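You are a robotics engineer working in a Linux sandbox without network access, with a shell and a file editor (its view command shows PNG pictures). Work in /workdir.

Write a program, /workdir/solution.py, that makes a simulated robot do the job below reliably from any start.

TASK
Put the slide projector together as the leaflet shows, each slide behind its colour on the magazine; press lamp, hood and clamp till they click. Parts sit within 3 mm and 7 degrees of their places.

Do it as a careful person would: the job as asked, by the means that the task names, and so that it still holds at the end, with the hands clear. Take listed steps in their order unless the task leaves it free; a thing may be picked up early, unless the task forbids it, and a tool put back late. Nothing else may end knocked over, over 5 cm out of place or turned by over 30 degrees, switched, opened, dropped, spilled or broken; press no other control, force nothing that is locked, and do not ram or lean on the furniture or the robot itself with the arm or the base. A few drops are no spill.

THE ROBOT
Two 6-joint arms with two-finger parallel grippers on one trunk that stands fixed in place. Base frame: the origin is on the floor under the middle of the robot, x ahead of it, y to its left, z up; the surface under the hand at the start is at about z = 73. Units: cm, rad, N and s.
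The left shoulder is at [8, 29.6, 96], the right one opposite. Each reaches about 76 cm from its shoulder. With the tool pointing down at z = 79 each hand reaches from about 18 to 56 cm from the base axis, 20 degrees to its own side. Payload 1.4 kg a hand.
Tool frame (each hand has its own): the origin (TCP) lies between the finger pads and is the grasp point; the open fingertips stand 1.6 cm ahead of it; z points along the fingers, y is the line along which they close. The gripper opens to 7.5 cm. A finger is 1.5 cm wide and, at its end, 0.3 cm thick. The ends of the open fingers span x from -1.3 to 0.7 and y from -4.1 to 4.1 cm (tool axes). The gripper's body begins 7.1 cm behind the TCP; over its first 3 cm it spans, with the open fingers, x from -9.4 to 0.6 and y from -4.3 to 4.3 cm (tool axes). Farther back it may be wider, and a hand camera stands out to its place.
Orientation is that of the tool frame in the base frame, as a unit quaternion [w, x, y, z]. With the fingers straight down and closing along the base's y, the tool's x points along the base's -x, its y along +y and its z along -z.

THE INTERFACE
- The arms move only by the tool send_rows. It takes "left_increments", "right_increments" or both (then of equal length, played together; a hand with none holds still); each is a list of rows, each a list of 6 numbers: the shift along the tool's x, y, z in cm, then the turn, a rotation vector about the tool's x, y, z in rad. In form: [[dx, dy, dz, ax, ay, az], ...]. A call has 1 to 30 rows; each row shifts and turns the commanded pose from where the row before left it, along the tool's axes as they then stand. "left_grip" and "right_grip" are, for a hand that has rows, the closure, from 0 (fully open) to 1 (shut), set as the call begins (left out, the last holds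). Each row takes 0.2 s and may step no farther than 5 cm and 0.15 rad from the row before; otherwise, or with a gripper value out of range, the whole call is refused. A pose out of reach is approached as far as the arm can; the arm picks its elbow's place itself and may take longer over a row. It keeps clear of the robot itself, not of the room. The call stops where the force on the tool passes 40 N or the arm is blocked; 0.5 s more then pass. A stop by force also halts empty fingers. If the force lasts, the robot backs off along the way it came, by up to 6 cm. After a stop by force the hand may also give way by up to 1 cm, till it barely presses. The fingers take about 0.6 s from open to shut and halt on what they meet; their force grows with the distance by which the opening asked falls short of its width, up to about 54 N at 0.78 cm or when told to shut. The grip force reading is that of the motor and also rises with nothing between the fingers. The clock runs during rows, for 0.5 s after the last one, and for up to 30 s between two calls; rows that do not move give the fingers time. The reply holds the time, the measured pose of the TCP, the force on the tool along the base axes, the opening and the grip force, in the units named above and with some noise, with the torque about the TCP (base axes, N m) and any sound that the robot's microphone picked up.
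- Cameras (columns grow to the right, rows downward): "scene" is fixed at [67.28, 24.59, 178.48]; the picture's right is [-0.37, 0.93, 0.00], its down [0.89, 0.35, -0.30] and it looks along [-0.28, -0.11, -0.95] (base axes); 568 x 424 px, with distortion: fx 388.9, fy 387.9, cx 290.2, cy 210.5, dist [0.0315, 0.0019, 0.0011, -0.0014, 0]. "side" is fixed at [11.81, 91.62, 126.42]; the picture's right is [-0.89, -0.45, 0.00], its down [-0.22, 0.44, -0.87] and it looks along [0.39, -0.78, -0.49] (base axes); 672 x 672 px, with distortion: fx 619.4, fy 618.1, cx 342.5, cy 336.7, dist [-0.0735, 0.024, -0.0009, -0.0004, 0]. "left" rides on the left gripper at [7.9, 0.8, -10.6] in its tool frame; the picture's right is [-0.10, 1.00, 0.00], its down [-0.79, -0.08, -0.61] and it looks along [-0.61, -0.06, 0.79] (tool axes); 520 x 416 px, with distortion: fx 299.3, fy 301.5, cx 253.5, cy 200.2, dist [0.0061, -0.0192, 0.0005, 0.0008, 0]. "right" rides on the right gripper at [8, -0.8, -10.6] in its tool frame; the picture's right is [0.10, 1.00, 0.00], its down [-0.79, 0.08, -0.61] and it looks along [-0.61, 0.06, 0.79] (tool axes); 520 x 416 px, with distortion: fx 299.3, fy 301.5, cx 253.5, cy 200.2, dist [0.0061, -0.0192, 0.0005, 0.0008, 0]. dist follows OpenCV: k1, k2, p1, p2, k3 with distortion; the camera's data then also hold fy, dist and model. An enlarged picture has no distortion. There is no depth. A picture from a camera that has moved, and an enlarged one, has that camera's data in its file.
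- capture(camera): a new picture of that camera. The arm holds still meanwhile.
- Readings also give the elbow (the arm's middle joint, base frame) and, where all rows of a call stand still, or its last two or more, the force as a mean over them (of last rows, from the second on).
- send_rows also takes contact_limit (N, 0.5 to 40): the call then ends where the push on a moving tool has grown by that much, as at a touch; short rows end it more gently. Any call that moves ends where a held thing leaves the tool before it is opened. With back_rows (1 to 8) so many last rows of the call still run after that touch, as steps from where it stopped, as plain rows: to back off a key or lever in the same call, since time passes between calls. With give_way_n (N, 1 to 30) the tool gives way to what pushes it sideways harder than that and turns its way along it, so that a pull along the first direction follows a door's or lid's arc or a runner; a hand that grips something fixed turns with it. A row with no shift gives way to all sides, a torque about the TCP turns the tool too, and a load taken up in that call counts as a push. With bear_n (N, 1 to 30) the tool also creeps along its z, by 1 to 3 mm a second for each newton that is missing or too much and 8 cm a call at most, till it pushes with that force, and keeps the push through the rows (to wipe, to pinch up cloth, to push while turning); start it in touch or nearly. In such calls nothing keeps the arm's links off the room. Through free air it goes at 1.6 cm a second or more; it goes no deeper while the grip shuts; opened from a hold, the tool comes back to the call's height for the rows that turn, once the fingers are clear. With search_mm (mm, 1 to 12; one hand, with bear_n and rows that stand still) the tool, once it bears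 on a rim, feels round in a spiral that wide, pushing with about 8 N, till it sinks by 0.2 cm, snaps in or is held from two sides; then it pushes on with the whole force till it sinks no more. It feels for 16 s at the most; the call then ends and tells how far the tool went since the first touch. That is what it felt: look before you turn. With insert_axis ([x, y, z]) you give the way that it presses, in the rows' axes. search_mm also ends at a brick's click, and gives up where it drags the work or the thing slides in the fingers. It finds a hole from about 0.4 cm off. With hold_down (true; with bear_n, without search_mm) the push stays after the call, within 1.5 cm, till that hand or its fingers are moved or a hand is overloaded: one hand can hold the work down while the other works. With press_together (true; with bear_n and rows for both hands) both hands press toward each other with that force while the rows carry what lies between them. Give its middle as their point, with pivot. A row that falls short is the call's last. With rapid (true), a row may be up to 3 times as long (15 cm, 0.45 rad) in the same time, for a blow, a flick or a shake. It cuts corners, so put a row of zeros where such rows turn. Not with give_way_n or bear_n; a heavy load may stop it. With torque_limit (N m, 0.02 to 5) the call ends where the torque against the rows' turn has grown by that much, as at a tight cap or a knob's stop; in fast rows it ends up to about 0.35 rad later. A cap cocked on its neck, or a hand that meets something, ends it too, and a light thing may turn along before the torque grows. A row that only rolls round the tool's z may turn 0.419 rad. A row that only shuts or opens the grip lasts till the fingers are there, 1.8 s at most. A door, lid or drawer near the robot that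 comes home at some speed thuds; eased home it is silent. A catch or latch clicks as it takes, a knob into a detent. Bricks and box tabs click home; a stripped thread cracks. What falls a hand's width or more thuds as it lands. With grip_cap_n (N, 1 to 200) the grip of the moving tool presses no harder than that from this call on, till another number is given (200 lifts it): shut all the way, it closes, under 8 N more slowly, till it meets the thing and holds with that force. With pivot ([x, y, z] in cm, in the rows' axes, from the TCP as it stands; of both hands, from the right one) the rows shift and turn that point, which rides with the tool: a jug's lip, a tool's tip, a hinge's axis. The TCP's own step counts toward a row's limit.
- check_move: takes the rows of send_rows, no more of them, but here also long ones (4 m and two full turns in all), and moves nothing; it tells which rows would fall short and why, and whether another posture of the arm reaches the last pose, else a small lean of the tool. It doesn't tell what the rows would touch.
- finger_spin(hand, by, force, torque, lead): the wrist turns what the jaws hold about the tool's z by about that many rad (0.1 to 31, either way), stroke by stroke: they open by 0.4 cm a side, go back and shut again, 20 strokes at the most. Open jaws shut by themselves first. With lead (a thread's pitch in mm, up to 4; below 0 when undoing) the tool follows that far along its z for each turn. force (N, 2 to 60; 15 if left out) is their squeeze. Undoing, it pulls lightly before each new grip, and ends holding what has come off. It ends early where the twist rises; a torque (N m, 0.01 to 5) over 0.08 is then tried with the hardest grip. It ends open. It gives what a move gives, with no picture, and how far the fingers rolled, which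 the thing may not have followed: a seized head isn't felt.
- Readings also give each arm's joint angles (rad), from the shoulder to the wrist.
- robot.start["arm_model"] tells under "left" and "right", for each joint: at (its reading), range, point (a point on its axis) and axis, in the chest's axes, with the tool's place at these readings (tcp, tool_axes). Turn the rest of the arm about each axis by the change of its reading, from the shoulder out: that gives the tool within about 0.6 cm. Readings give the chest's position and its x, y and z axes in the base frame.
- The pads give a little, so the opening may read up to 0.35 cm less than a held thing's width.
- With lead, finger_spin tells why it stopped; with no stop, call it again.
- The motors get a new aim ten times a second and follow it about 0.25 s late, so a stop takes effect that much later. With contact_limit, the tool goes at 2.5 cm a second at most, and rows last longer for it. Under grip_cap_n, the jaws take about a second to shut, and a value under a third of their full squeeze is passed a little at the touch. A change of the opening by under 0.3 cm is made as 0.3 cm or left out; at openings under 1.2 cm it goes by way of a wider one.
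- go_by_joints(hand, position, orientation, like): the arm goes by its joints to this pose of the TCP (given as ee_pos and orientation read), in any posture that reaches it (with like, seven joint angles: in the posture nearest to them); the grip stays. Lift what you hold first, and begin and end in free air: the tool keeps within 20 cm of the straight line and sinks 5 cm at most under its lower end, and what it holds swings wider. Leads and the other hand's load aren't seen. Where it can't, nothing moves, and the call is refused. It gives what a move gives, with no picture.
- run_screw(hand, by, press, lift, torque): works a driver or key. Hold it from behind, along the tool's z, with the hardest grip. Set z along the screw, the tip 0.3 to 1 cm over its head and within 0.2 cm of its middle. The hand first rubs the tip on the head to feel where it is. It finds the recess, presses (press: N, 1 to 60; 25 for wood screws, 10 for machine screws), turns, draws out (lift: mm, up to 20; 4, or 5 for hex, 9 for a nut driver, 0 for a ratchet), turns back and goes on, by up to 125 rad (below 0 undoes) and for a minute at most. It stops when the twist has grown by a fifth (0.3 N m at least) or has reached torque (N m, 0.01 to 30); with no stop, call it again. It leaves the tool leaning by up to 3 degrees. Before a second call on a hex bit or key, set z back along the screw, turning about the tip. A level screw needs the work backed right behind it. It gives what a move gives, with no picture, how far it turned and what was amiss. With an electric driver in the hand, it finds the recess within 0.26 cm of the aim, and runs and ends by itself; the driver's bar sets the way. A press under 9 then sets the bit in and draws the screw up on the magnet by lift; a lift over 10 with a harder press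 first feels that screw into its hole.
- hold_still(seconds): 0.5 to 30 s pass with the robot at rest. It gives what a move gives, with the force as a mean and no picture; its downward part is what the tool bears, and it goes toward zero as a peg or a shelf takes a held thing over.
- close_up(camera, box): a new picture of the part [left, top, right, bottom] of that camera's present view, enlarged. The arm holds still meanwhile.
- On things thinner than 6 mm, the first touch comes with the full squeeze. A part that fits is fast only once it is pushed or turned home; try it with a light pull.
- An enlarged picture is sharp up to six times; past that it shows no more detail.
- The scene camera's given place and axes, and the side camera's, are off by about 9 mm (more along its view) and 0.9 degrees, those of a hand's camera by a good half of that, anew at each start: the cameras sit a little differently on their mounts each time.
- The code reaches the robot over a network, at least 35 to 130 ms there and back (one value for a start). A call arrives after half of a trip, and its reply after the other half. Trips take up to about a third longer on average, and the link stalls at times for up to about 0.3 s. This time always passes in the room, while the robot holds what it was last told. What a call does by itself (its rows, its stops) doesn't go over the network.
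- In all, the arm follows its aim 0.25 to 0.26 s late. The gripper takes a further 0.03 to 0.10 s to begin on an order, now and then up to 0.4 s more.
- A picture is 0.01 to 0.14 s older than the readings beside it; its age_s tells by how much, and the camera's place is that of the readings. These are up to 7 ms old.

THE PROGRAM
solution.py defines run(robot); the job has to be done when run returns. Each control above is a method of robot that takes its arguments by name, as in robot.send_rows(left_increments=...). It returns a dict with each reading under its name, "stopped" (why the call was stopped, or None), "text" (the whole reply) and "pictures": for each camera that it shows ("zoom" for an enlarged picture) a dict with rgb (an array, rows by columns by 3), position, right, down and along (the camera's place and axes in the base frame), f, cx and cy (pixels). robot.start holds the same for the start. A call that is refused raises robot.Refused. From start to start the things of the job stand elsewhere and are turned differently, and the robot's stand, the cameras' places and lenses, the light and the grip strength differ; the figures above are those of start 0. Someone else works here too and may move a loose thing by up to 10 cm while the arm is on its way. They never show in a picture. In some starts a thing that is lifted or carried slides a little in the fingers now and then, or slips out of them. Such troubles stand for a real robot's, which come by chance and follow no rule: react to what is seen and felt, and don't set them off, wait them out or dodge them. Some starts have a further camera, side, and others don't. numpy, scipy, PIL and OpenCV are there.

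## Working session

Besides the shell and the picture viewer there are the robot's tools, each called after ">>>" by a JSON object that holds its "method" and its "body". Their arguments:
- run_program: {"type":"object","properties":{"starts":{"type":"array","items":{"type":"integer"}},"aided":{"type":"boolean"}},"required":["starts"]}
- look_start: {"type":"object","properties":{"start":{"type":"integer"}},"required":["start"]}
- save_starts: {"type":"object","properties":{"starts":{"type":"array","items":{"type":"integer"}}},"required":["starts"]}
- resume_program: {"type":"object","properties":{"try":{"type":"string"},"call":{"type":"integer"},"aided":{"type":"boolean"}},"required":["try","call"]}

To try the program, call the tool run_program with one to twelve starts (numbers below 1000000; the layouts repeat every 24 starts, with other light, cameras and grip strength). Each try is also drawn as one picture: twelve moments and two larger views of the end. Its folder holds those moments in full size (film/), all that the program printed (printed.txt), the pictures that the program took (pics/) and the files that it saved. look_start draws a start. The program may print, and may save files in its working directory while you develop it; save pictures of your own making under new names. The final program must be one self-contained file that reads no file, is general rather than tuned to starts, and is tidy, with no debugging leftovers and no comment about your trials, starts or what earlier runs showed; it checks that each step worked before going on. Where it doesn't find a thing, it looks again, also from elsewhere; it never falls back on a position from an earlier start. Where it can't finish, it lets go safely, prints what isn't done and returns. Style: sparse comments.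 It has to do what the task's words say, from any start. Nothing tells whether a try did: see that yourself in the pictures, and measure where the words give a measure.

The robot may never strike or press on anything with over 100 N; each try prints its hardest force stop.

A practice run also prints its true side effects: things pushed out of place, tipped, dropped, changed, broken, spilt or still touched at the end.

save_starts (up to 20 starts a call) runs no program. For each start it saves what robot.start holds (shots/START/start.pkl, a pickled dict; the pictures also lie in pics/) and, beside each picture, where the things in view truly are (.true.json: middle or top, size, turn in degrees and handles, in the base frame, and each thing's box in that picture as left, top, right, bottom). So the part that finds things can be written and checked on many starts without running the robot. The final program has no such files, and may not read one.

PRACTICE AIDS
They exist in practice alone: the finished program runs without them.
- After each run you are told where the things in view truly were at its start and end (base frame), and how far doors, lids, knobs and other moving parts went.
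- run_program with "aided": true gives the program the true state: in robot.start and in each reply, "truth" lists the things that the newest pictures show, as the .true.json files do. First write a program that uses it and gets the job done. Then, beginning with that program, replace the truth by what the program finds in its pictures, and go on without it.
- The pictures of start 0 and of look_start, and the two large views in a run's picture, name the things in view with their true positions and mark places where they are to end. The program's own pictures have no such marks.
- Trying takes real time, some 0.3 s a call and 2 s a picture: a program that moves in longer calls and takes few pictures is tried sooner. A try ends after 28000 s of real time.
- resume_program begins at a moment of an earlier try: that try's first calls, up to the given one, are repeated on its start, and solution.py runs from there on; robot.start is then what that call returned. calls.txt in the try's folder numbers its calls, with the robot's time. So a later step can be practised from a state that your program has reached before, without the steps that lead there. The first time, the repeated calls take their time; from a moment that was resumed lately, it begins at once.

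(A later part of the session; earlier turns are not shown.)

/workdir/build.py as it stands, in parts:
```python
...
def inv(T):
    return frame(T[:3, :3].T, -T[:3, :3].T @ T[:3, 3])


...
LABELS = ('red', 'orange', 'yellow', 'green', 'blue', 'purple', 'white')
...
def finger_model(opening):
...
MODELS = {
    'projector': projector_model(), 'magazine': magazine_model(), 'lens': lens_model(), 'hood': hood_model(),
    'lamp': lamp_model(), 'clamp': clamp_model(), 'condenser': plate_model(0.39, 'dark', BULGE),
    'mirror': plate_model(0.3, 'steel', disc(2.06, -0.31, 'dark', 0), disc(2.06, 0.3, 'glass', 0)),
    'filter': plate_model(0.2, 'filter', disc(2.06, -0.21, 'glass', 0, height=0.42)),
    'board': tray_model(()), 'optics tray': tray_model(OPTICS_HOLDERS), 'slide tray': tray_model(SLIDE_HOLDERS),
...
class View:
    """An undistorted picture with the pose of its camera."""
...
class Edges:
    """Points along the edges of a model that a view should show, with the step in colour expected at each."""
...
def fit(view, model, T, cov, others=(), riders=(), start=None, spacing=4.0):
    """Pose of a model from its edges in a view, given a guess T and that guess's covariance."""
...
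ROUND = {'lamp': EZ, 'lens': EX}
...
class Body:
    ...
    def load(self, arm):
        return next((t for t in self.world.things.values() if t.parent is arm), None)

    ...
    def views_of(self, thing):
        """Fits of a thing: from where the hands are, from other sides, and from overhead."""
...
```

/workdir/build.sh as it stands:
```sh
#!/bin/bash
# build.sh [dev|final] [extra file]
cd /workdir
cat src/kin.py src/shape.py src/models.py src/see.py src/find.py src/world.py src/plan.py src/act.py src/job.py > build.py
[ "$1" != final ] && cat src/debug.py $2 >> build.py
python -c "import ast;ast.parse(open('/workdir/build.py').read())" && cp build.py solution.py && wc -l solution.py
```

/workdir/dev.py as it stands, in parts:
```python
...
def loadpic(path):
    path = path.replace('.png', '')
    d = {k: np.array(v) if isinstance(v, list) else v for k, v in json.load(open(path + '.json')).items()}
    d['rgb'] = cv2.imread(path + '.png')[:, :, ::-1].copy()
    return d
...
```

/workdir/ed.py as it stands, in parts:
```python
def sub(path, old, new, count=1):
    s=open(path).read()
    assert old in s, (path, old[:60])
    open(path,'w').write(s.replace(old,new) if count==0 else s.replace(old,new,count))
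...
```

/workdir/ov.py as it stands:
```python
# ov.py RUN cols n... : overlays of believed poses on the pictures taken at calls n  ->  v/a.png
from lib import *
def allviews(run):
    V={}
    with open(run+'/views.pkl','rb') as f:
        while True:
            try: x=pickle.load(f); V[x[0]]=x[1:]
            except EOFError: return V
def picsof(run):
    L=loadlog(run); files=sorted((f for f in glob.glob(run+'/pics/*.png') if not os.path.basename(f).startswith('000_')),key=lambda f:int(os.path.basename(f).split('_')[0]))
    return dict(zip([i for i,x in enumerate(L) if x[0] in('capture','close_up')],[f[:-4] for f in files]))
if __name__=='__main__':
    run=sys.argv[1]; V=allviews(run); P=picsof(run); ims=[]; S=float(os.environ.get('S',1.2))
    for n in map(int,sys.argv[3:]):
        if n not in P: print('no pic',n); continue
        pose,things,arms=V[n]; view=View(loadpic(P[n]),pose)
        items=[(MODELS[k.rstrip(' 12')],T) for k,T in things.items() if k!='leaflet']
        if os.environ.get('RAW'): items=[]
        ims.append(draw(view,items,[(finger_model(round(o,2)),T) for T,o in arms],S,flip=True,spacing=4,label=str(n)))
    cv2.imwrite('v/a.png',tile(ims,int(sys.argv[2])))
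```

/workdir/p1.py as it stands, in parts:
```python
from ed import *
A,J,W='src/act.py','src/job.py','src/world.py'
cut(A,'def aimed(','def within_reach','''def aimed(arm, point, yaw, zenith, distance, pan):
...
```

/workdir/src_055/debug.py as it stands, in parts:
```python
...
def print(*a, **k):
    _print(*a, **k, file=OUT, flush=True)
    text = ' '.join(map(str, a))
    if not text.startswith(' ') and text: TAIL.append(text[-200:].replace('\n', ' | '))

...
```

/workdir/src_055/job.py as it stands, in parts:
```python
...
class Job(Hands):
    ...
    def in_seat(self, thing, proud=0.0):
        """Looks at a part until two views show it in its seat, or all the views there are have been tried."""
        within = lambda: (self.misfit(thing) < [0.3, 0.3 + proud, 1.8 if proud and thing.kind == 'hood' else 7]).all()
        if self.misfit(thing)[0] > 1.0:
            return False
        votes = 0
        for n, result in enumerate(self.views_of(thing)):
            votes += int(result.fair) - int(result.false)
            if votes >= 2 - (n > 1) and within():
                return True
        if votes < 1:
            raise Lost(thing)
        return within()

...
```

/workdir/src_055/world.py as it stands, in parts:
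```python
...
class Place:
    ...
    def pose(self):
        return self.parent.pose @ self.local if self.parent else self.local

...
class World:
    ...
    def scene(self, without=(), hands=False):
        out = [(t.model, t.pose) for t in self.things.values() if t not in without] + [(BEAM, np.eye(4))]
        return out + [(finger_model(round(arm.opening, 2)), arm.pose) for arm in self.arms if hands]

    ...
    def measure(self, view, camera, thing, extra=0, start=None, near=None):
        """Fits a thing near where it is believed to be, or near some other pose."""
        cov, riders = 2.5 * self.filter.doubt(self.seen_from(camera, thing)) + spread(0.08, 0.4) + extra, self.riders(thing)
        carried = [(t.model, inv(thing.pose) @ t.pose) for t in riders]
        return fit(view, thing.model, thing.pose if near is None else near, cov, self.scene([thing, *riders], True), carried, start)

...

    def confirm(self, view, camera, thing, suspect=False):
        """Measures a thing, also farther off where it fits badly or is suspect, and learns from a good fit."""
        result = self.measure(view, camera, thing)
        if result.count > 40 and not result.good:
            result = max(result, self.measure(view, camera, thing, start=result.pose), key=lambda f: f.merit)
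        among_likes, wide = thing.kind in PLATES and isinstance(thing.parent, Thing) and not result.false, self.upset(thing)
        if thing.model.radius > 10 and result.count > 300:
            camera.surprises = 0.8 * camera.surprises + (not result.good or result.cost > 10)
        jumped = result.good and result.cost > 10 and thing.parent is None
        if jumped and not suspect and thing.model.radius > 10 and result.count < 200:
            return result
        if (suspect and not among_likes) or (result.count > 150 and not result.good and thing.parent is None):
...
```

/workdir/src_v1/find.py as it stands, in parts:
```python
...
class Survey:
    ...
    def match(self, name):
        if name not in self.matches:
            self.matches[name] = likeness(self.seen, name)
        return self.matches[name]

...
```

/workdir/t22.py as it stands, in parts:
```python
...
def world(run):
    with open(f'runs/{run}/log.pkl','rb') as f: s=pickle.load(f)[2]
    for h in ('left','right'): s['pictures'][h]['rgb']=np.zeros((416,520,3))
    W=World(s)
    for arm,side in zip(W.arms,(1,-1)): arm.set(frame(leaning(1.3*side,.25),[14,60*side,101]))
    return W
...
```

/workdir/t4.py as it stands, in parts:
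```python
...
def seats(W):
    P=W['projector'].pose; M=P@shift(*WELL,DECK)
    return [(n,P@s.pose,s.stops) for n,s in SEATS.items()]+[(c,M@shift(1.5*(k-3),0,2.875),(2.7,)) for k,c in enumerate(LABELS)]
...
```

```bash
cd /workdir && grep -n "self.good\|self.fair\|self.false" src/*.py | cut -c1-200; grep -n "'!!'\|\"!!\"" src/debug.py | cut -c1-220; python - <<'E'
import pickle,numpy as np
S=pickle.load(open('v/seats.pkl','rb'))
for run,name,r,q in S:
    if len(q)>2: print(run[:3],run[9:],name,r,' '.join(f'{v[1][0]}{v[2]}{v[3]}/{v[4]}/c{v[5]}' for v in q[:4]))
from collections import defaultdict
K=defaultdict(list)
for run,name,r,q in S:
    k=name.split()[0]; k=k if k in('lamp','mirror','condenser','filter','hood','lens','clamp','magazine') else 'slide'
    K[k]+=[v for v in q if r=='True' and v[4]>60]
for k,v in K.items(): a=np.array([x[3:] for x in v]); print(k,len(a),'support',np.percentile(a[:,0],[0,1,5,50]),'cost',np.percentile(a[:,2],[50,95,99,100]).round())
E
```

```text
src/see.py:193:        self.good = count >= 25 and support > 0.39 + 6 / count and cost < 30
src/see.py:194:        self.fair = self.good or (count >= 25 and support > 0.31 + 5 / count and cost < 8)
src/see.py:195:        self.false = count > 100 and support < 0.25
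50:    print(f"{'  *' if suspect else '   '}{thing.name[:9]}{'' if r.good else '?' if r.fair else '!!'} {r.support:.2f}/{r.count}/c{r.cost:.0f} d={np.linalg.norm(d[:3]):.2f},{np.degrees(np.linalg.norm(d[3:])):.1f}", end=
047 1058 hood False l0.85/227/c8 r0.67/689/c1 l0.81/519/c25 r0.61/297/c3
047 1058 hood False l0.84/249/c1 r0.72/678/c2 l0.84/318/c1 l0.82/582/c0
049 181 lens True r!!0.46/30/c0 l0.54/259/c1 l0.62/271/c0
049 183 hood False l0.84/221/c7 r0.82/664/c0 l0.8/494/c0 l0.83/303/c0
049 195 hood False l0.81/284/c9 r0.78/662/c1 l0.83/271/c1 l0.83/580/c1
049 196 clamp True r!!0.68/21/c1 l0.63/143/c1 r0.63/168/c2
049 196 green True r!!0.64/15/c3 l0.67/188/c2 r0.5/171/c1
049 196 orange True r0.65/156/c0 l!!0.62/13/c0 r0.61/179/c1
050 194 hood False l0.83/232/c6 r0.82/668/c1 l0.81/588/c15 r0.74/302/c4
050 197 condenser 2 True l!!0.83/21/c1 r0.53/179/c1 l0.57/199/c2
050 200 hood False l0.84/253/c9 r0.78/730/c2 l0.84/274/c0 l0.83/607/c1
053 216 clamp True l!!0.69/18/c0 r0.67/173/c2 l0.65/147/c6
055 13 lens True r!!0.0/0/c0 l0.59/267/c1 l0.71/219/c1
055 224 clamp True r!!0.71/23/c1 l0.56/154/c0 r0.69/150/c1
055 229 lens True r!!0.0/0/c0 l0.54/288/c2 l0.61/273/c1
055 230 hood False l0.81/287/c3 r0.76/662/c2 l0.76/613/c1 l0.8/626/c1
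055 231 hood False l0.84/231/c8 r0.79/654/c0 l0.82/503/c0 l0.84/307/c0
057 234 clamp True l!!0.62/23/c1 r0.67/179/c1 l0.61/165/c4
060 253 lens True r!!0.52/14/c1 l0.54/284/c2 l0.64/273/c1
060 256 condenser 2 True r!!0.31/136/c15 l!!0.3/181/c5 l0.54/164/c12
060 256 clamp True r!!0.0/0/c0 l0.57/162/c1 r0.7/128/c2
060 256 green True r!!0.0/0/c0 l0.59/181/c2 l0.48/93/c1
060 258 white True r0.7/84/c0 l0.71/158/c14 r0.69/223/c18
060 261 clamp True r!!0.72/13/c0 l0.64/170/c0 r0.7/154/c1
060 262 clamp True r!!0.72/14/c0 l0.66/87/c0 r0.72/152/c2
060 277 lens True r!!0.0/0/c0 l0.62/257/c1 l0.74/217/c0
lamp 254 support [0.57   0.5853 0.63   0.71  ] cost [1. 3. 4. 5.]
mirror 128 support [0.51   0.5427 0.56   0.67  ] cost [1. 2. 3. 6.]
condenser 256 support [0.3   0.373 0.46  0.585] cost [ 1.  5. 12. 15.]
filter 128 support [0.5    0.5427 0.57   0.67  ] cost [0. 2. 2. 2.]
hood 378 support [0.64   0.6677 0.71   0.8   ] cost [1. 2. 4. 5.]
lens 248 support [0.44   0.4588 0.51   0.625 ] cost [1. 3. 5. 5.]
clamp 340 support [0.52   0.5539 0.59   0.65  ] cost [ 1.  3.  6. 18.]
magazine 254 support [0.46 0.51 0.54 0.65] cost [1. 2. 3. 4.]
slide 1736 support [0.45 0.52 0.56 0.66] cost [ 1.  3.  6. 18.]
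```

```bash
cd /workdir && cat > t84.py <<'E'
# large changes of a held part's pose in the logged runs, with the view after
import glob,re
N=0
for f in sorted(glob.glob('runs/0[456]*/trace.txt')):
    if int(f[5:8]) not in (47,49,50,53,55,57,60): continue
    seq=[]; held=None; name=None
    for l in open(f):
        if m:=re.match(r'\s*== (.*) \(call',l): name=m.group(1)
        if m:=re.match(r'\s*plan_place (\w) g=\d+ w=([\d.]+)',l): held=m[1].lower(),m[2]
        if 'open_and_leave' in l: held=None
        if held and (m:=re.match(r'\s*@(\d+) (\w+) .*\*([a-z 12]+?)([?!]*) ([\d.]+)/(\d+)/c(\d+) d=([\d.]+),([\d.]+)',l)):
            seq.append((name,held[1],int(m[1]),'own' if m[2]==held[0] else 'wit',m[4],float(m[5]),int(m[6]),int(m[7]),float(m[9])))
    N+=len(seq)
    for z,a,b in zip([seq[0]]+seq,seq,seq[1:]):
        if a[8]>9 and a[0] not in('lamp','lens') and z[8]<=9: print(f[5:8],f[14:-10],a[0][:11],a[1],a[2],*[f'{v[3]}{v[4]} {v[5]}/{v[6]}/c{v[7]} {v[8]}' for v in (a,b)])
print(N)
E
python t84.py; cat resume.py | head -30
```

```text
047 1042 hood 2.96 278 own 0.75/477/c5 14.3 own 0.77/690/c13 8.4
047 1042 hood 2.96 315 own 0.8/636/c3 9.7 own 0.5/544/c14 18.7
047 1042 hood 2.96 436 own 0.54/283/c10 12.1 own 0.53/243/c1 0.1
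049 184 condenser 2 4.92 191 own 0.74/62/c4 20.4 wit 0.56/223/c5 20.2
049 186 condenser 2 4.92 167 own 0.72/67/c4 17.1 wit 0.57/215/c21 16.4
049 193 condenser 2 4.93 162 own 0.71/107/c5 20.6 wit 0.57/232/c5 20.4
050 197 condenser 2 4.91 185 own 0.67/118/c10 29.6 wit!! 0.33/240/c5 0.0
050 197 condenser 2 4.91 193 wit 0.64/192/c9 29.0 own 0.56/217/c1 0.3
050 197 condenser 2 4.93 218 own 0.6/100/c12 28.6 wit 0.59/240/c10 28.2
053 214 condenser 2 4.93 208 own 0.68/100/c8 26.5 wit 0.48/224/c8 24.9
053 217 condenser 2 4.94 160 own 0.77/102/c6 23.9 wit 0.56/249/c6 23.9
053 221 condenser 2 4.92 188 own 0.67/123/c10 29.3 wit? 0.34/202/c3 1.7
053 221 condenser 2 4.92 197 wit 0.76/186/c12 31.4 own? 0.41/234/c1 0.8
053 221 condenser 2 4.93 226 own 0.62/132/c7 25.9 wit!! 0.33/86/c9 0.0
053 221 condenser 2 4.93 230 own 0.56/229/c3 13.0 own 0.48/223/c1 0.8
053 221 condenser 2 4.93 233 wit 0.52/207/c5 14.2 own 0.66/130/c8 26.2
053 221 condenser 2 4.93 244 wit 0.6/189/c8 26.5 own? 0.36/236/c1 0.4
053 221 condenser 2 4.96 270 own 0.72/93/c3 17.4 wit 0.56/195/c3 17.1
057 234 condenser 2 4.92 168 own 0.7/104/c8 26.1 wit 0.6/216/c9 26.1
060 256 condenser 2 4.92 189 own 0.76/93/c8 26.2 wit 0.46/107/c2 11.8
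060 256 condenser 2 4.92 200 wit 0.58/219/c3 14.3 own 0.75/80/c3 26.4
060 256 condenser 2 4.92 209 wit 0.61/200/c8 24.8 own 0.68/112/c6 20.3
060 258 condenser 2 4.93 199 own 0.69/105/c7 25.5 wit 0.6/222/c8 25.5
060 280 condenser 2 4.93 187 own 0.74/99/c7 23.7 wit 0.6/233/c7 23.6
060 282 condenser 2 4.91 168 own 0.75/94/c7 24.1 wit 0.59/225/c8 23.9
5027
# python resume.py RUN n [bodyfile]: builds a dev solution that goes on from call n of RUN with the beliefs of that moment; the body defines go(self)
import sys, os, pickle, base64, zlib, subprocess, numpy as np
def dump(job):
    W = job.world; key = {W.overhead: 'overhead', **{a: a.side for a in W.arms}, **{a.camera: a.side + ' cam' for a in W.arms}, **{t: t.name for t in W.things.values()}}
    return dict(cov=W.filter.cov, blocks={key[o]: k for o, k in W.filter.blocks.items() if o in key}, overhead=W.overhead.local, outline=W.outline, looks=W.looks,
                arms=[dict(error=a.error, aim=a.aim, rests=a.rests, width=a.width, read=a.read, opening=a.opening, cam=a.camera.local) for a in W.arms],
                things=[(t.name, t.local, key.get(t.parent), t.seen) for t in W.things.values()], done=job.done, clicked=job.clicked, pulls=job.pulls)
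LOAD = '''
def load_state(job, S):
    W = job.world; W.filter.cov, W.overhead.local, W.outline, W.looks = S['cov'], S['overhead'], S['outline'], S['looks']
    for a, d in zip(W.arms, S['arms']):
        a.error, a.aim, a.rests, a.width, a.opening, a.camera.local = d['error'], d['aim'], d['rests'], d['width'], d['opening'], d['cam']; a.set(d['read'])
    W.things = {n: Thing(n, T) for n, T, _, _ in S['things']}
    key = {'overhead': W.overhead, **{a.side: a for a in W.arms}, **{a.side + ' cam': a.camera for a in W.arms}, **W.things}
    for n, _, p, s in S['things']: W[n].parent, W[n].seen = key.get(p), s
    W.filter.blocks = {key[n]: k for n, k in S['blocks'].items()}
    job.done, job.clicked, job.pulls = set(S['done']), S['clicked'], S['pulls']
    return job
'''
def state(run, n):
    f = f'/workdir/runs/{run}/state{n}.pkl'
    if not os.path.exists(f):
        from replay import replay
        from dev import loadlog
        ns, job = replay(f'/workdir/runs/{run}', n); S = dump(job); S['start'] = loadlog(f'/workdir/runs/{run}')[0][2]
        for c, p in S['start']['pictures'].items(): p['rgb'] = np.zeros(job.robot.start['pictures'][c]['rgb'].shape, np.uint8)
        pickle.dump(S, open(f, 'wb'))
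    return pickle.load(open(f, 'rb'))
def job_at(run, n, ns):
    S = state(run, n); exec(LOAD, ns)
```

```bash
cd /workdir && cat > t85.py <<'E'
# share of a held part that other things leave in sight of the hand's own camera
import glob,re,json
from ov import *
from collections import defaultdict
K=defaultdict(list)
for f in sorted(glob.glob('runs/0[456]*/trace.txt')):
    if int(f[5:8]) not in (49,50,53,60): continue
    run=f[:-10]; V=allviews(run); P=picsof(run); held=None; prev=None
    for l in open(f):
        if m:=re.match(r'\s*== (.*) \(call',l): name=m.group(1)
        if m:=re.match(r'\s*plan_place (\w) g=\d+ w=([\d.]+)',l): held=m[1].lower()
        if 'open_and_leave' in l or l.startswith('the '): held=None
        if m:=re.match(r'\s*@(\d+) (\w+) .*\*([a-z 12]+?)([?!]*) ([\d.]+)/(\d+)/c(\d+) d=([\d.]+),([\d.]+)',l):
            n=int(m[1])
            if held==m[2] and name in V[prev][1] and name in V[n][1]:
                a='lr'.index(held); pose,things,arms=V[n]; T=arms[a][0]@inv(V[prev][2][a][0])@V[prev][1][name]
                view=View(loadpic(P[n]),pose); hands=[(finger_model(round(o,2)),A) for A,o in arms]
                rest=[(MODELS[q.rstrip(' 12')],A) for q,A in things.items() if q!=name]
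                c=[len(Edges(view,MODELS[name.rstrip(' 12')],T,s,8).index) for s in (rest+hands,hands)]
                K[('slide' if name in LABELS else name),float(m[9])>9 and name not in ROUND].append(c[0]/max(c[1],1))
            prev=n
for k,v in sorted(K.items()): print(k,len(v),np.percentile(v,[0,2,10,50,90,100]).round(2),'under .6:',sum(x<.6 for x in v))
print(np.sort(K['condenser 2',True]).round(2))
E
export OMP_NUM_THREADS=1 OPENBLAS_NUM_THREADS=1; time python t85.py
```

```text
('clamp', False) 152 [0.   0.55 1.   1.   1.   1.  ] under .6: 4
('condenser 1', False) 92 [0.78 0.81 0.87 0.99 1.   1.  ] under .6: 0
('condenser 2', False) 93 [0.  0.3 0.8 1.  1.  1. ] under .6: 4
('condenser 2', True) 18 [0.28 0.3  0.36 0.43 0.49 0.53] under .6: 18
('filter', False) 81 [0.72 0.75 1.   1.   1.   1.  ] under .6: 0
('hood', False) 172 [0.51 0.8  1.   1.   1.   1.  ] under .6: 1
('lamp', False) 143 [0.   0.92 1.   1.   1.   1.  ] under .6: 1
('lens', False) 89 [0.78 0.81 0.86 0.98 1.   1.  ] under .6: 0
('magazine', False) 85 [0.98 0.99 1.   1.   1.   1.  ] under .6: 0
('mirror', False) 80 [0.84 0.86 1.   1.   1.   1.  ] under .6: 0
('slide', False) 585 [0.3  0.67 1.   1.   1.   1.  ] under .6: 8
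[0.28 0.32 0.38 0.39 0.39 0.41 0.42 0.42 0.43 0.43 0.45 0.45 0.45 0.46 0.47 0.48 0.5  0.53]
real	0m26.028s
user	0m20.640s
sys	0m0.730s
```

```bash
cd /workdir && python - <<'E'
from ed import sub
sub('src/world.py','''    def confirm(self, view, camera, thing, suspect=False):
        """Measures a thing, also farther off where it fits badly or is suspect, and learns from a good fit."""
        result = self.measure(view, camera, thing)
''','''    def screened(self, view, thing):
        """Tells whether other things hide so much of a part that the rest would fit a false pose."""
        seen, whole = [len(Edges(view, thing.model, thing.pose, self.scene(without, True), 8).index) for without in ([thing], self.things.values())]
        return seen < 0.65 * whole

    def confirm(self, view, camera, thing, suspect=False):
        """Measures a thing, also farther off where it fits badly or is suspect, and learns from a good fit."""
        result = self.measure(view, camera, thing)
        if thing.parent and thing.parent is camera.parent and self.screened(view, thing):
            return result
''')
sub('src/job.py','''            votes += int(result.fair) - int(result.false)
            if votes >= 2 - (n > 1) and within():
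''','''            votes += 1 if result.fair else -int(result.count > 100)
            if votes >= 2 and within():
''')
sub('src/job.py','''        for n, result in enumerate(self.views_of(thing)):
            votes''','''        for result in self.views_of(thing):
            votes''')
E
f=runs/060_start258/trace.txt; a=$(grep -n '== lens' $f | head -1| cut -d: -f1); sed -n "$a,$((a+20))p" $f | sed 's/  */ /g; s/ optics tr[^;]*;//; s/ slide tra[^;]*;//; s/ n=[0-9]*//; s/ t=[0-9.]*//' | grep -v 'approach\|close_on' | cut -c1-130; for r in 049_start186 057_start234 060_start282; do awk '/== lens/{f=1} f&&/plan_pick/{l=$0} f&&/close_on/{print l; exit}' runs/$r/trace.txt; done
```

```text
 == lens (call 389,)
 in_seat False [ 20.84 3.35 155.44] [18.62 22.48 2.96]
 plan_pick R g=673 w=4.30 cost=4.16 skew=0 tilts 45>25 0.4s
 plan_pick R g=673 w=4.30 cost=4.16 skew=0 tilts 45>25 0.3s
 #390 l [13.69, 59.54, 100.84] F[-1.0, -0.6, -0.6] op=2.99/0.1 
 #391 r [61.92, -0.73, 88.61] F[0.9, 0.8, -0.4] op=5.19/0.0 
 @392 r *lens 0.61/329/c4 d=0.10,0.3
 plan_pick R g=673 w=4.30 cost=3.79 skew=0 tilts 45>25 0.4s
 #393 r [63.57, -0.74, 79.13] F[2.2, 0.7, -1.0] op=5.19/0.0 
 @394 r *lens 0.59/312/c2 d=0.10,0.4
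 #395 r [65.4, -0.48, 77.17] F[-0.2, 0.1, 0.4] op=5.19/0.0 
 #396 r [65.38, -0.51, 77.25] F[-2.8, -2.9, 0.8] op=0.0/29.7 
 #397 r [65.42, -0.5, 77.3] F[1.0, 0.0, 0.2] op=5.22/0.1 
the fingers did not close on the lens
 #398 r [65.42, -0.5, 77.3] F[0.0, -0.1, -0.3] op=5.22/0.0 
 #399 r [62.04, -1.03, 87.85] F[-0.4, 0.5, -1.3] op=5.22/0.0 
 #400 r [14.02, -59.4, 100.94] F[0.3, -0.7, 1.2] op=5.22/0.0 
 stock @409
 *slide tra 0.71/445/c0 d=0.01,0.0
  plan_pick R g=673 w=4.30 cost=3.68 skew=0 tilts 45>25  0.4s
  plan_pick R g=673 w=4.30 cost=3.88 skew=0 tilts 45>25  0.3s
  plan_pick R g=671 w=4.30 cost=3.77 skew=0 tilts 42>18  0.4s
```

```bash
cd /workdir && ls && wc -l src/* && cat build.sh
```

```text
all24.sh
b1.py
b2.py
b3.py
ba.py
brief.sh
build.py
build.sh
cams.pkl
chk.py
col.py
d1.py
d2.py
d3.py
d4.py
dev.py
e1.py
e2.py
e3.py
e4.py
e5.py
e6.py
e7.py
e9.py
ed.py
exp_head.py
fk1.py
fk2.py
last.py
layout.txt
lib.py
m_clamp.py
m_fing.py
m_hood.py
m_lamp.py
m_parts.py
m_proj.py
m_tray.py
m_win.py
maps.py
mb.py
mont.py
ok.py
ov.py
p.py
p1.py
p2.py
parts1.pkl
pics
proj1.pkl
r1.py
replay.py
resume.py
runs
sheet.py
sheet2.py
shots
solution.py
solution_056.py
src
src_039
src_040
src_041
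src_042
src_049
src_052
src_053
src_054
src_055
src_v1
start0
stockov.py
t1.py
t10.py
t11.py
t12.py
t13.py
t14.py
t15.py
t16.py
t17.py
t18.py
t19.py
t2.py
t20.py
t21.py
t22.py
t23.py
t24.py
t25.py
t26.py
t27.py
t28.py
t29.py
t3.py
t30.py
t31.py
t32.py
t33.py
t34.py
t35.py
t36.py
t37.py
t38.py
t39.py
t4.py
t40.py
t41.py
t42.py
t43.py
t44.py
t45.py
t46.py
t47.py
t48.py
t49.py
t5.py
t50.py
t51.py
t52.py
t53.py
t54.py
t55.py
t56.py
t57.py
t58.py
t59.py
t6.py
t60.py
t61.py
t62.py
t63.py
t64.py
t65.py
t66.py
t67.py
t68.py
t69.py
t7.py
t70.py
t71.py
t72.py
t73.py
t74.py
t75.py
t76.py
t77.py
t78.py
t79.py
t8.py
t80.py
t81.py
t82.py
t83.py
t84.py
t85.py
t9.py
tr.sh
tt.sh
v
vstate.py
x.py
zoomov.py
   348 src/act.py
   117 src/debug.py
    74 src/exp_base.py
   157 src/find.py
   545 src/job.py
   124 src/kin.py
   135 src/models.py
   148 src/models_param.py
   550 src/plan.py
   255 src/see.py
   158 src/shape.py
   439 src/world.py
  3050 total
#!/bin/bash
# build.sh [dev|final] [extra file]
cd /workdir
cat src/kin.py src/shape.py src/models.py src/see.py src/find.py src/world.py src/plan.py src/act.py src/job.py > build.py
[ "$1" != final ] && cat src/debug.py $2 >> build.py
python -c "import ast;ast.parse(open('/workdir/build.py').read())" && cp build.py solution.py && wc -l solution.py
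```

```bash
cd /workdir && diff -r src_055 src
```

```text
diff -r src_055/job.py src/job.py
392,394c392,394
<         for n, result in enumerate(self.views_of(thing)):
<             votes += int(result.fair) - int(result.false)
<             if votes >= 2 - (n > 1) and within():
---
>         for result in self.views_of(thing):
>             votes += 1 if result.fair else -int(result.count > 100)
>             if votes >= 2 and within():
diff -r src_055/world.py src/world.py
271a272,276
>     def screened(self, view, thing):
>         """Tells whether other things hide so much of a part that the rest would fit a false pose."""
>         seen, whole = [len(Edges(view, thing.model, thing.pose, self.scene(without, True), 8).index) for without in ([thing], self.things.values())]
>         return seen < 0.65 * whole
> 
274a280,281
>         if thing.parent and thing.parent is camera.parent and self.screened(view, thing):
>             return result
```

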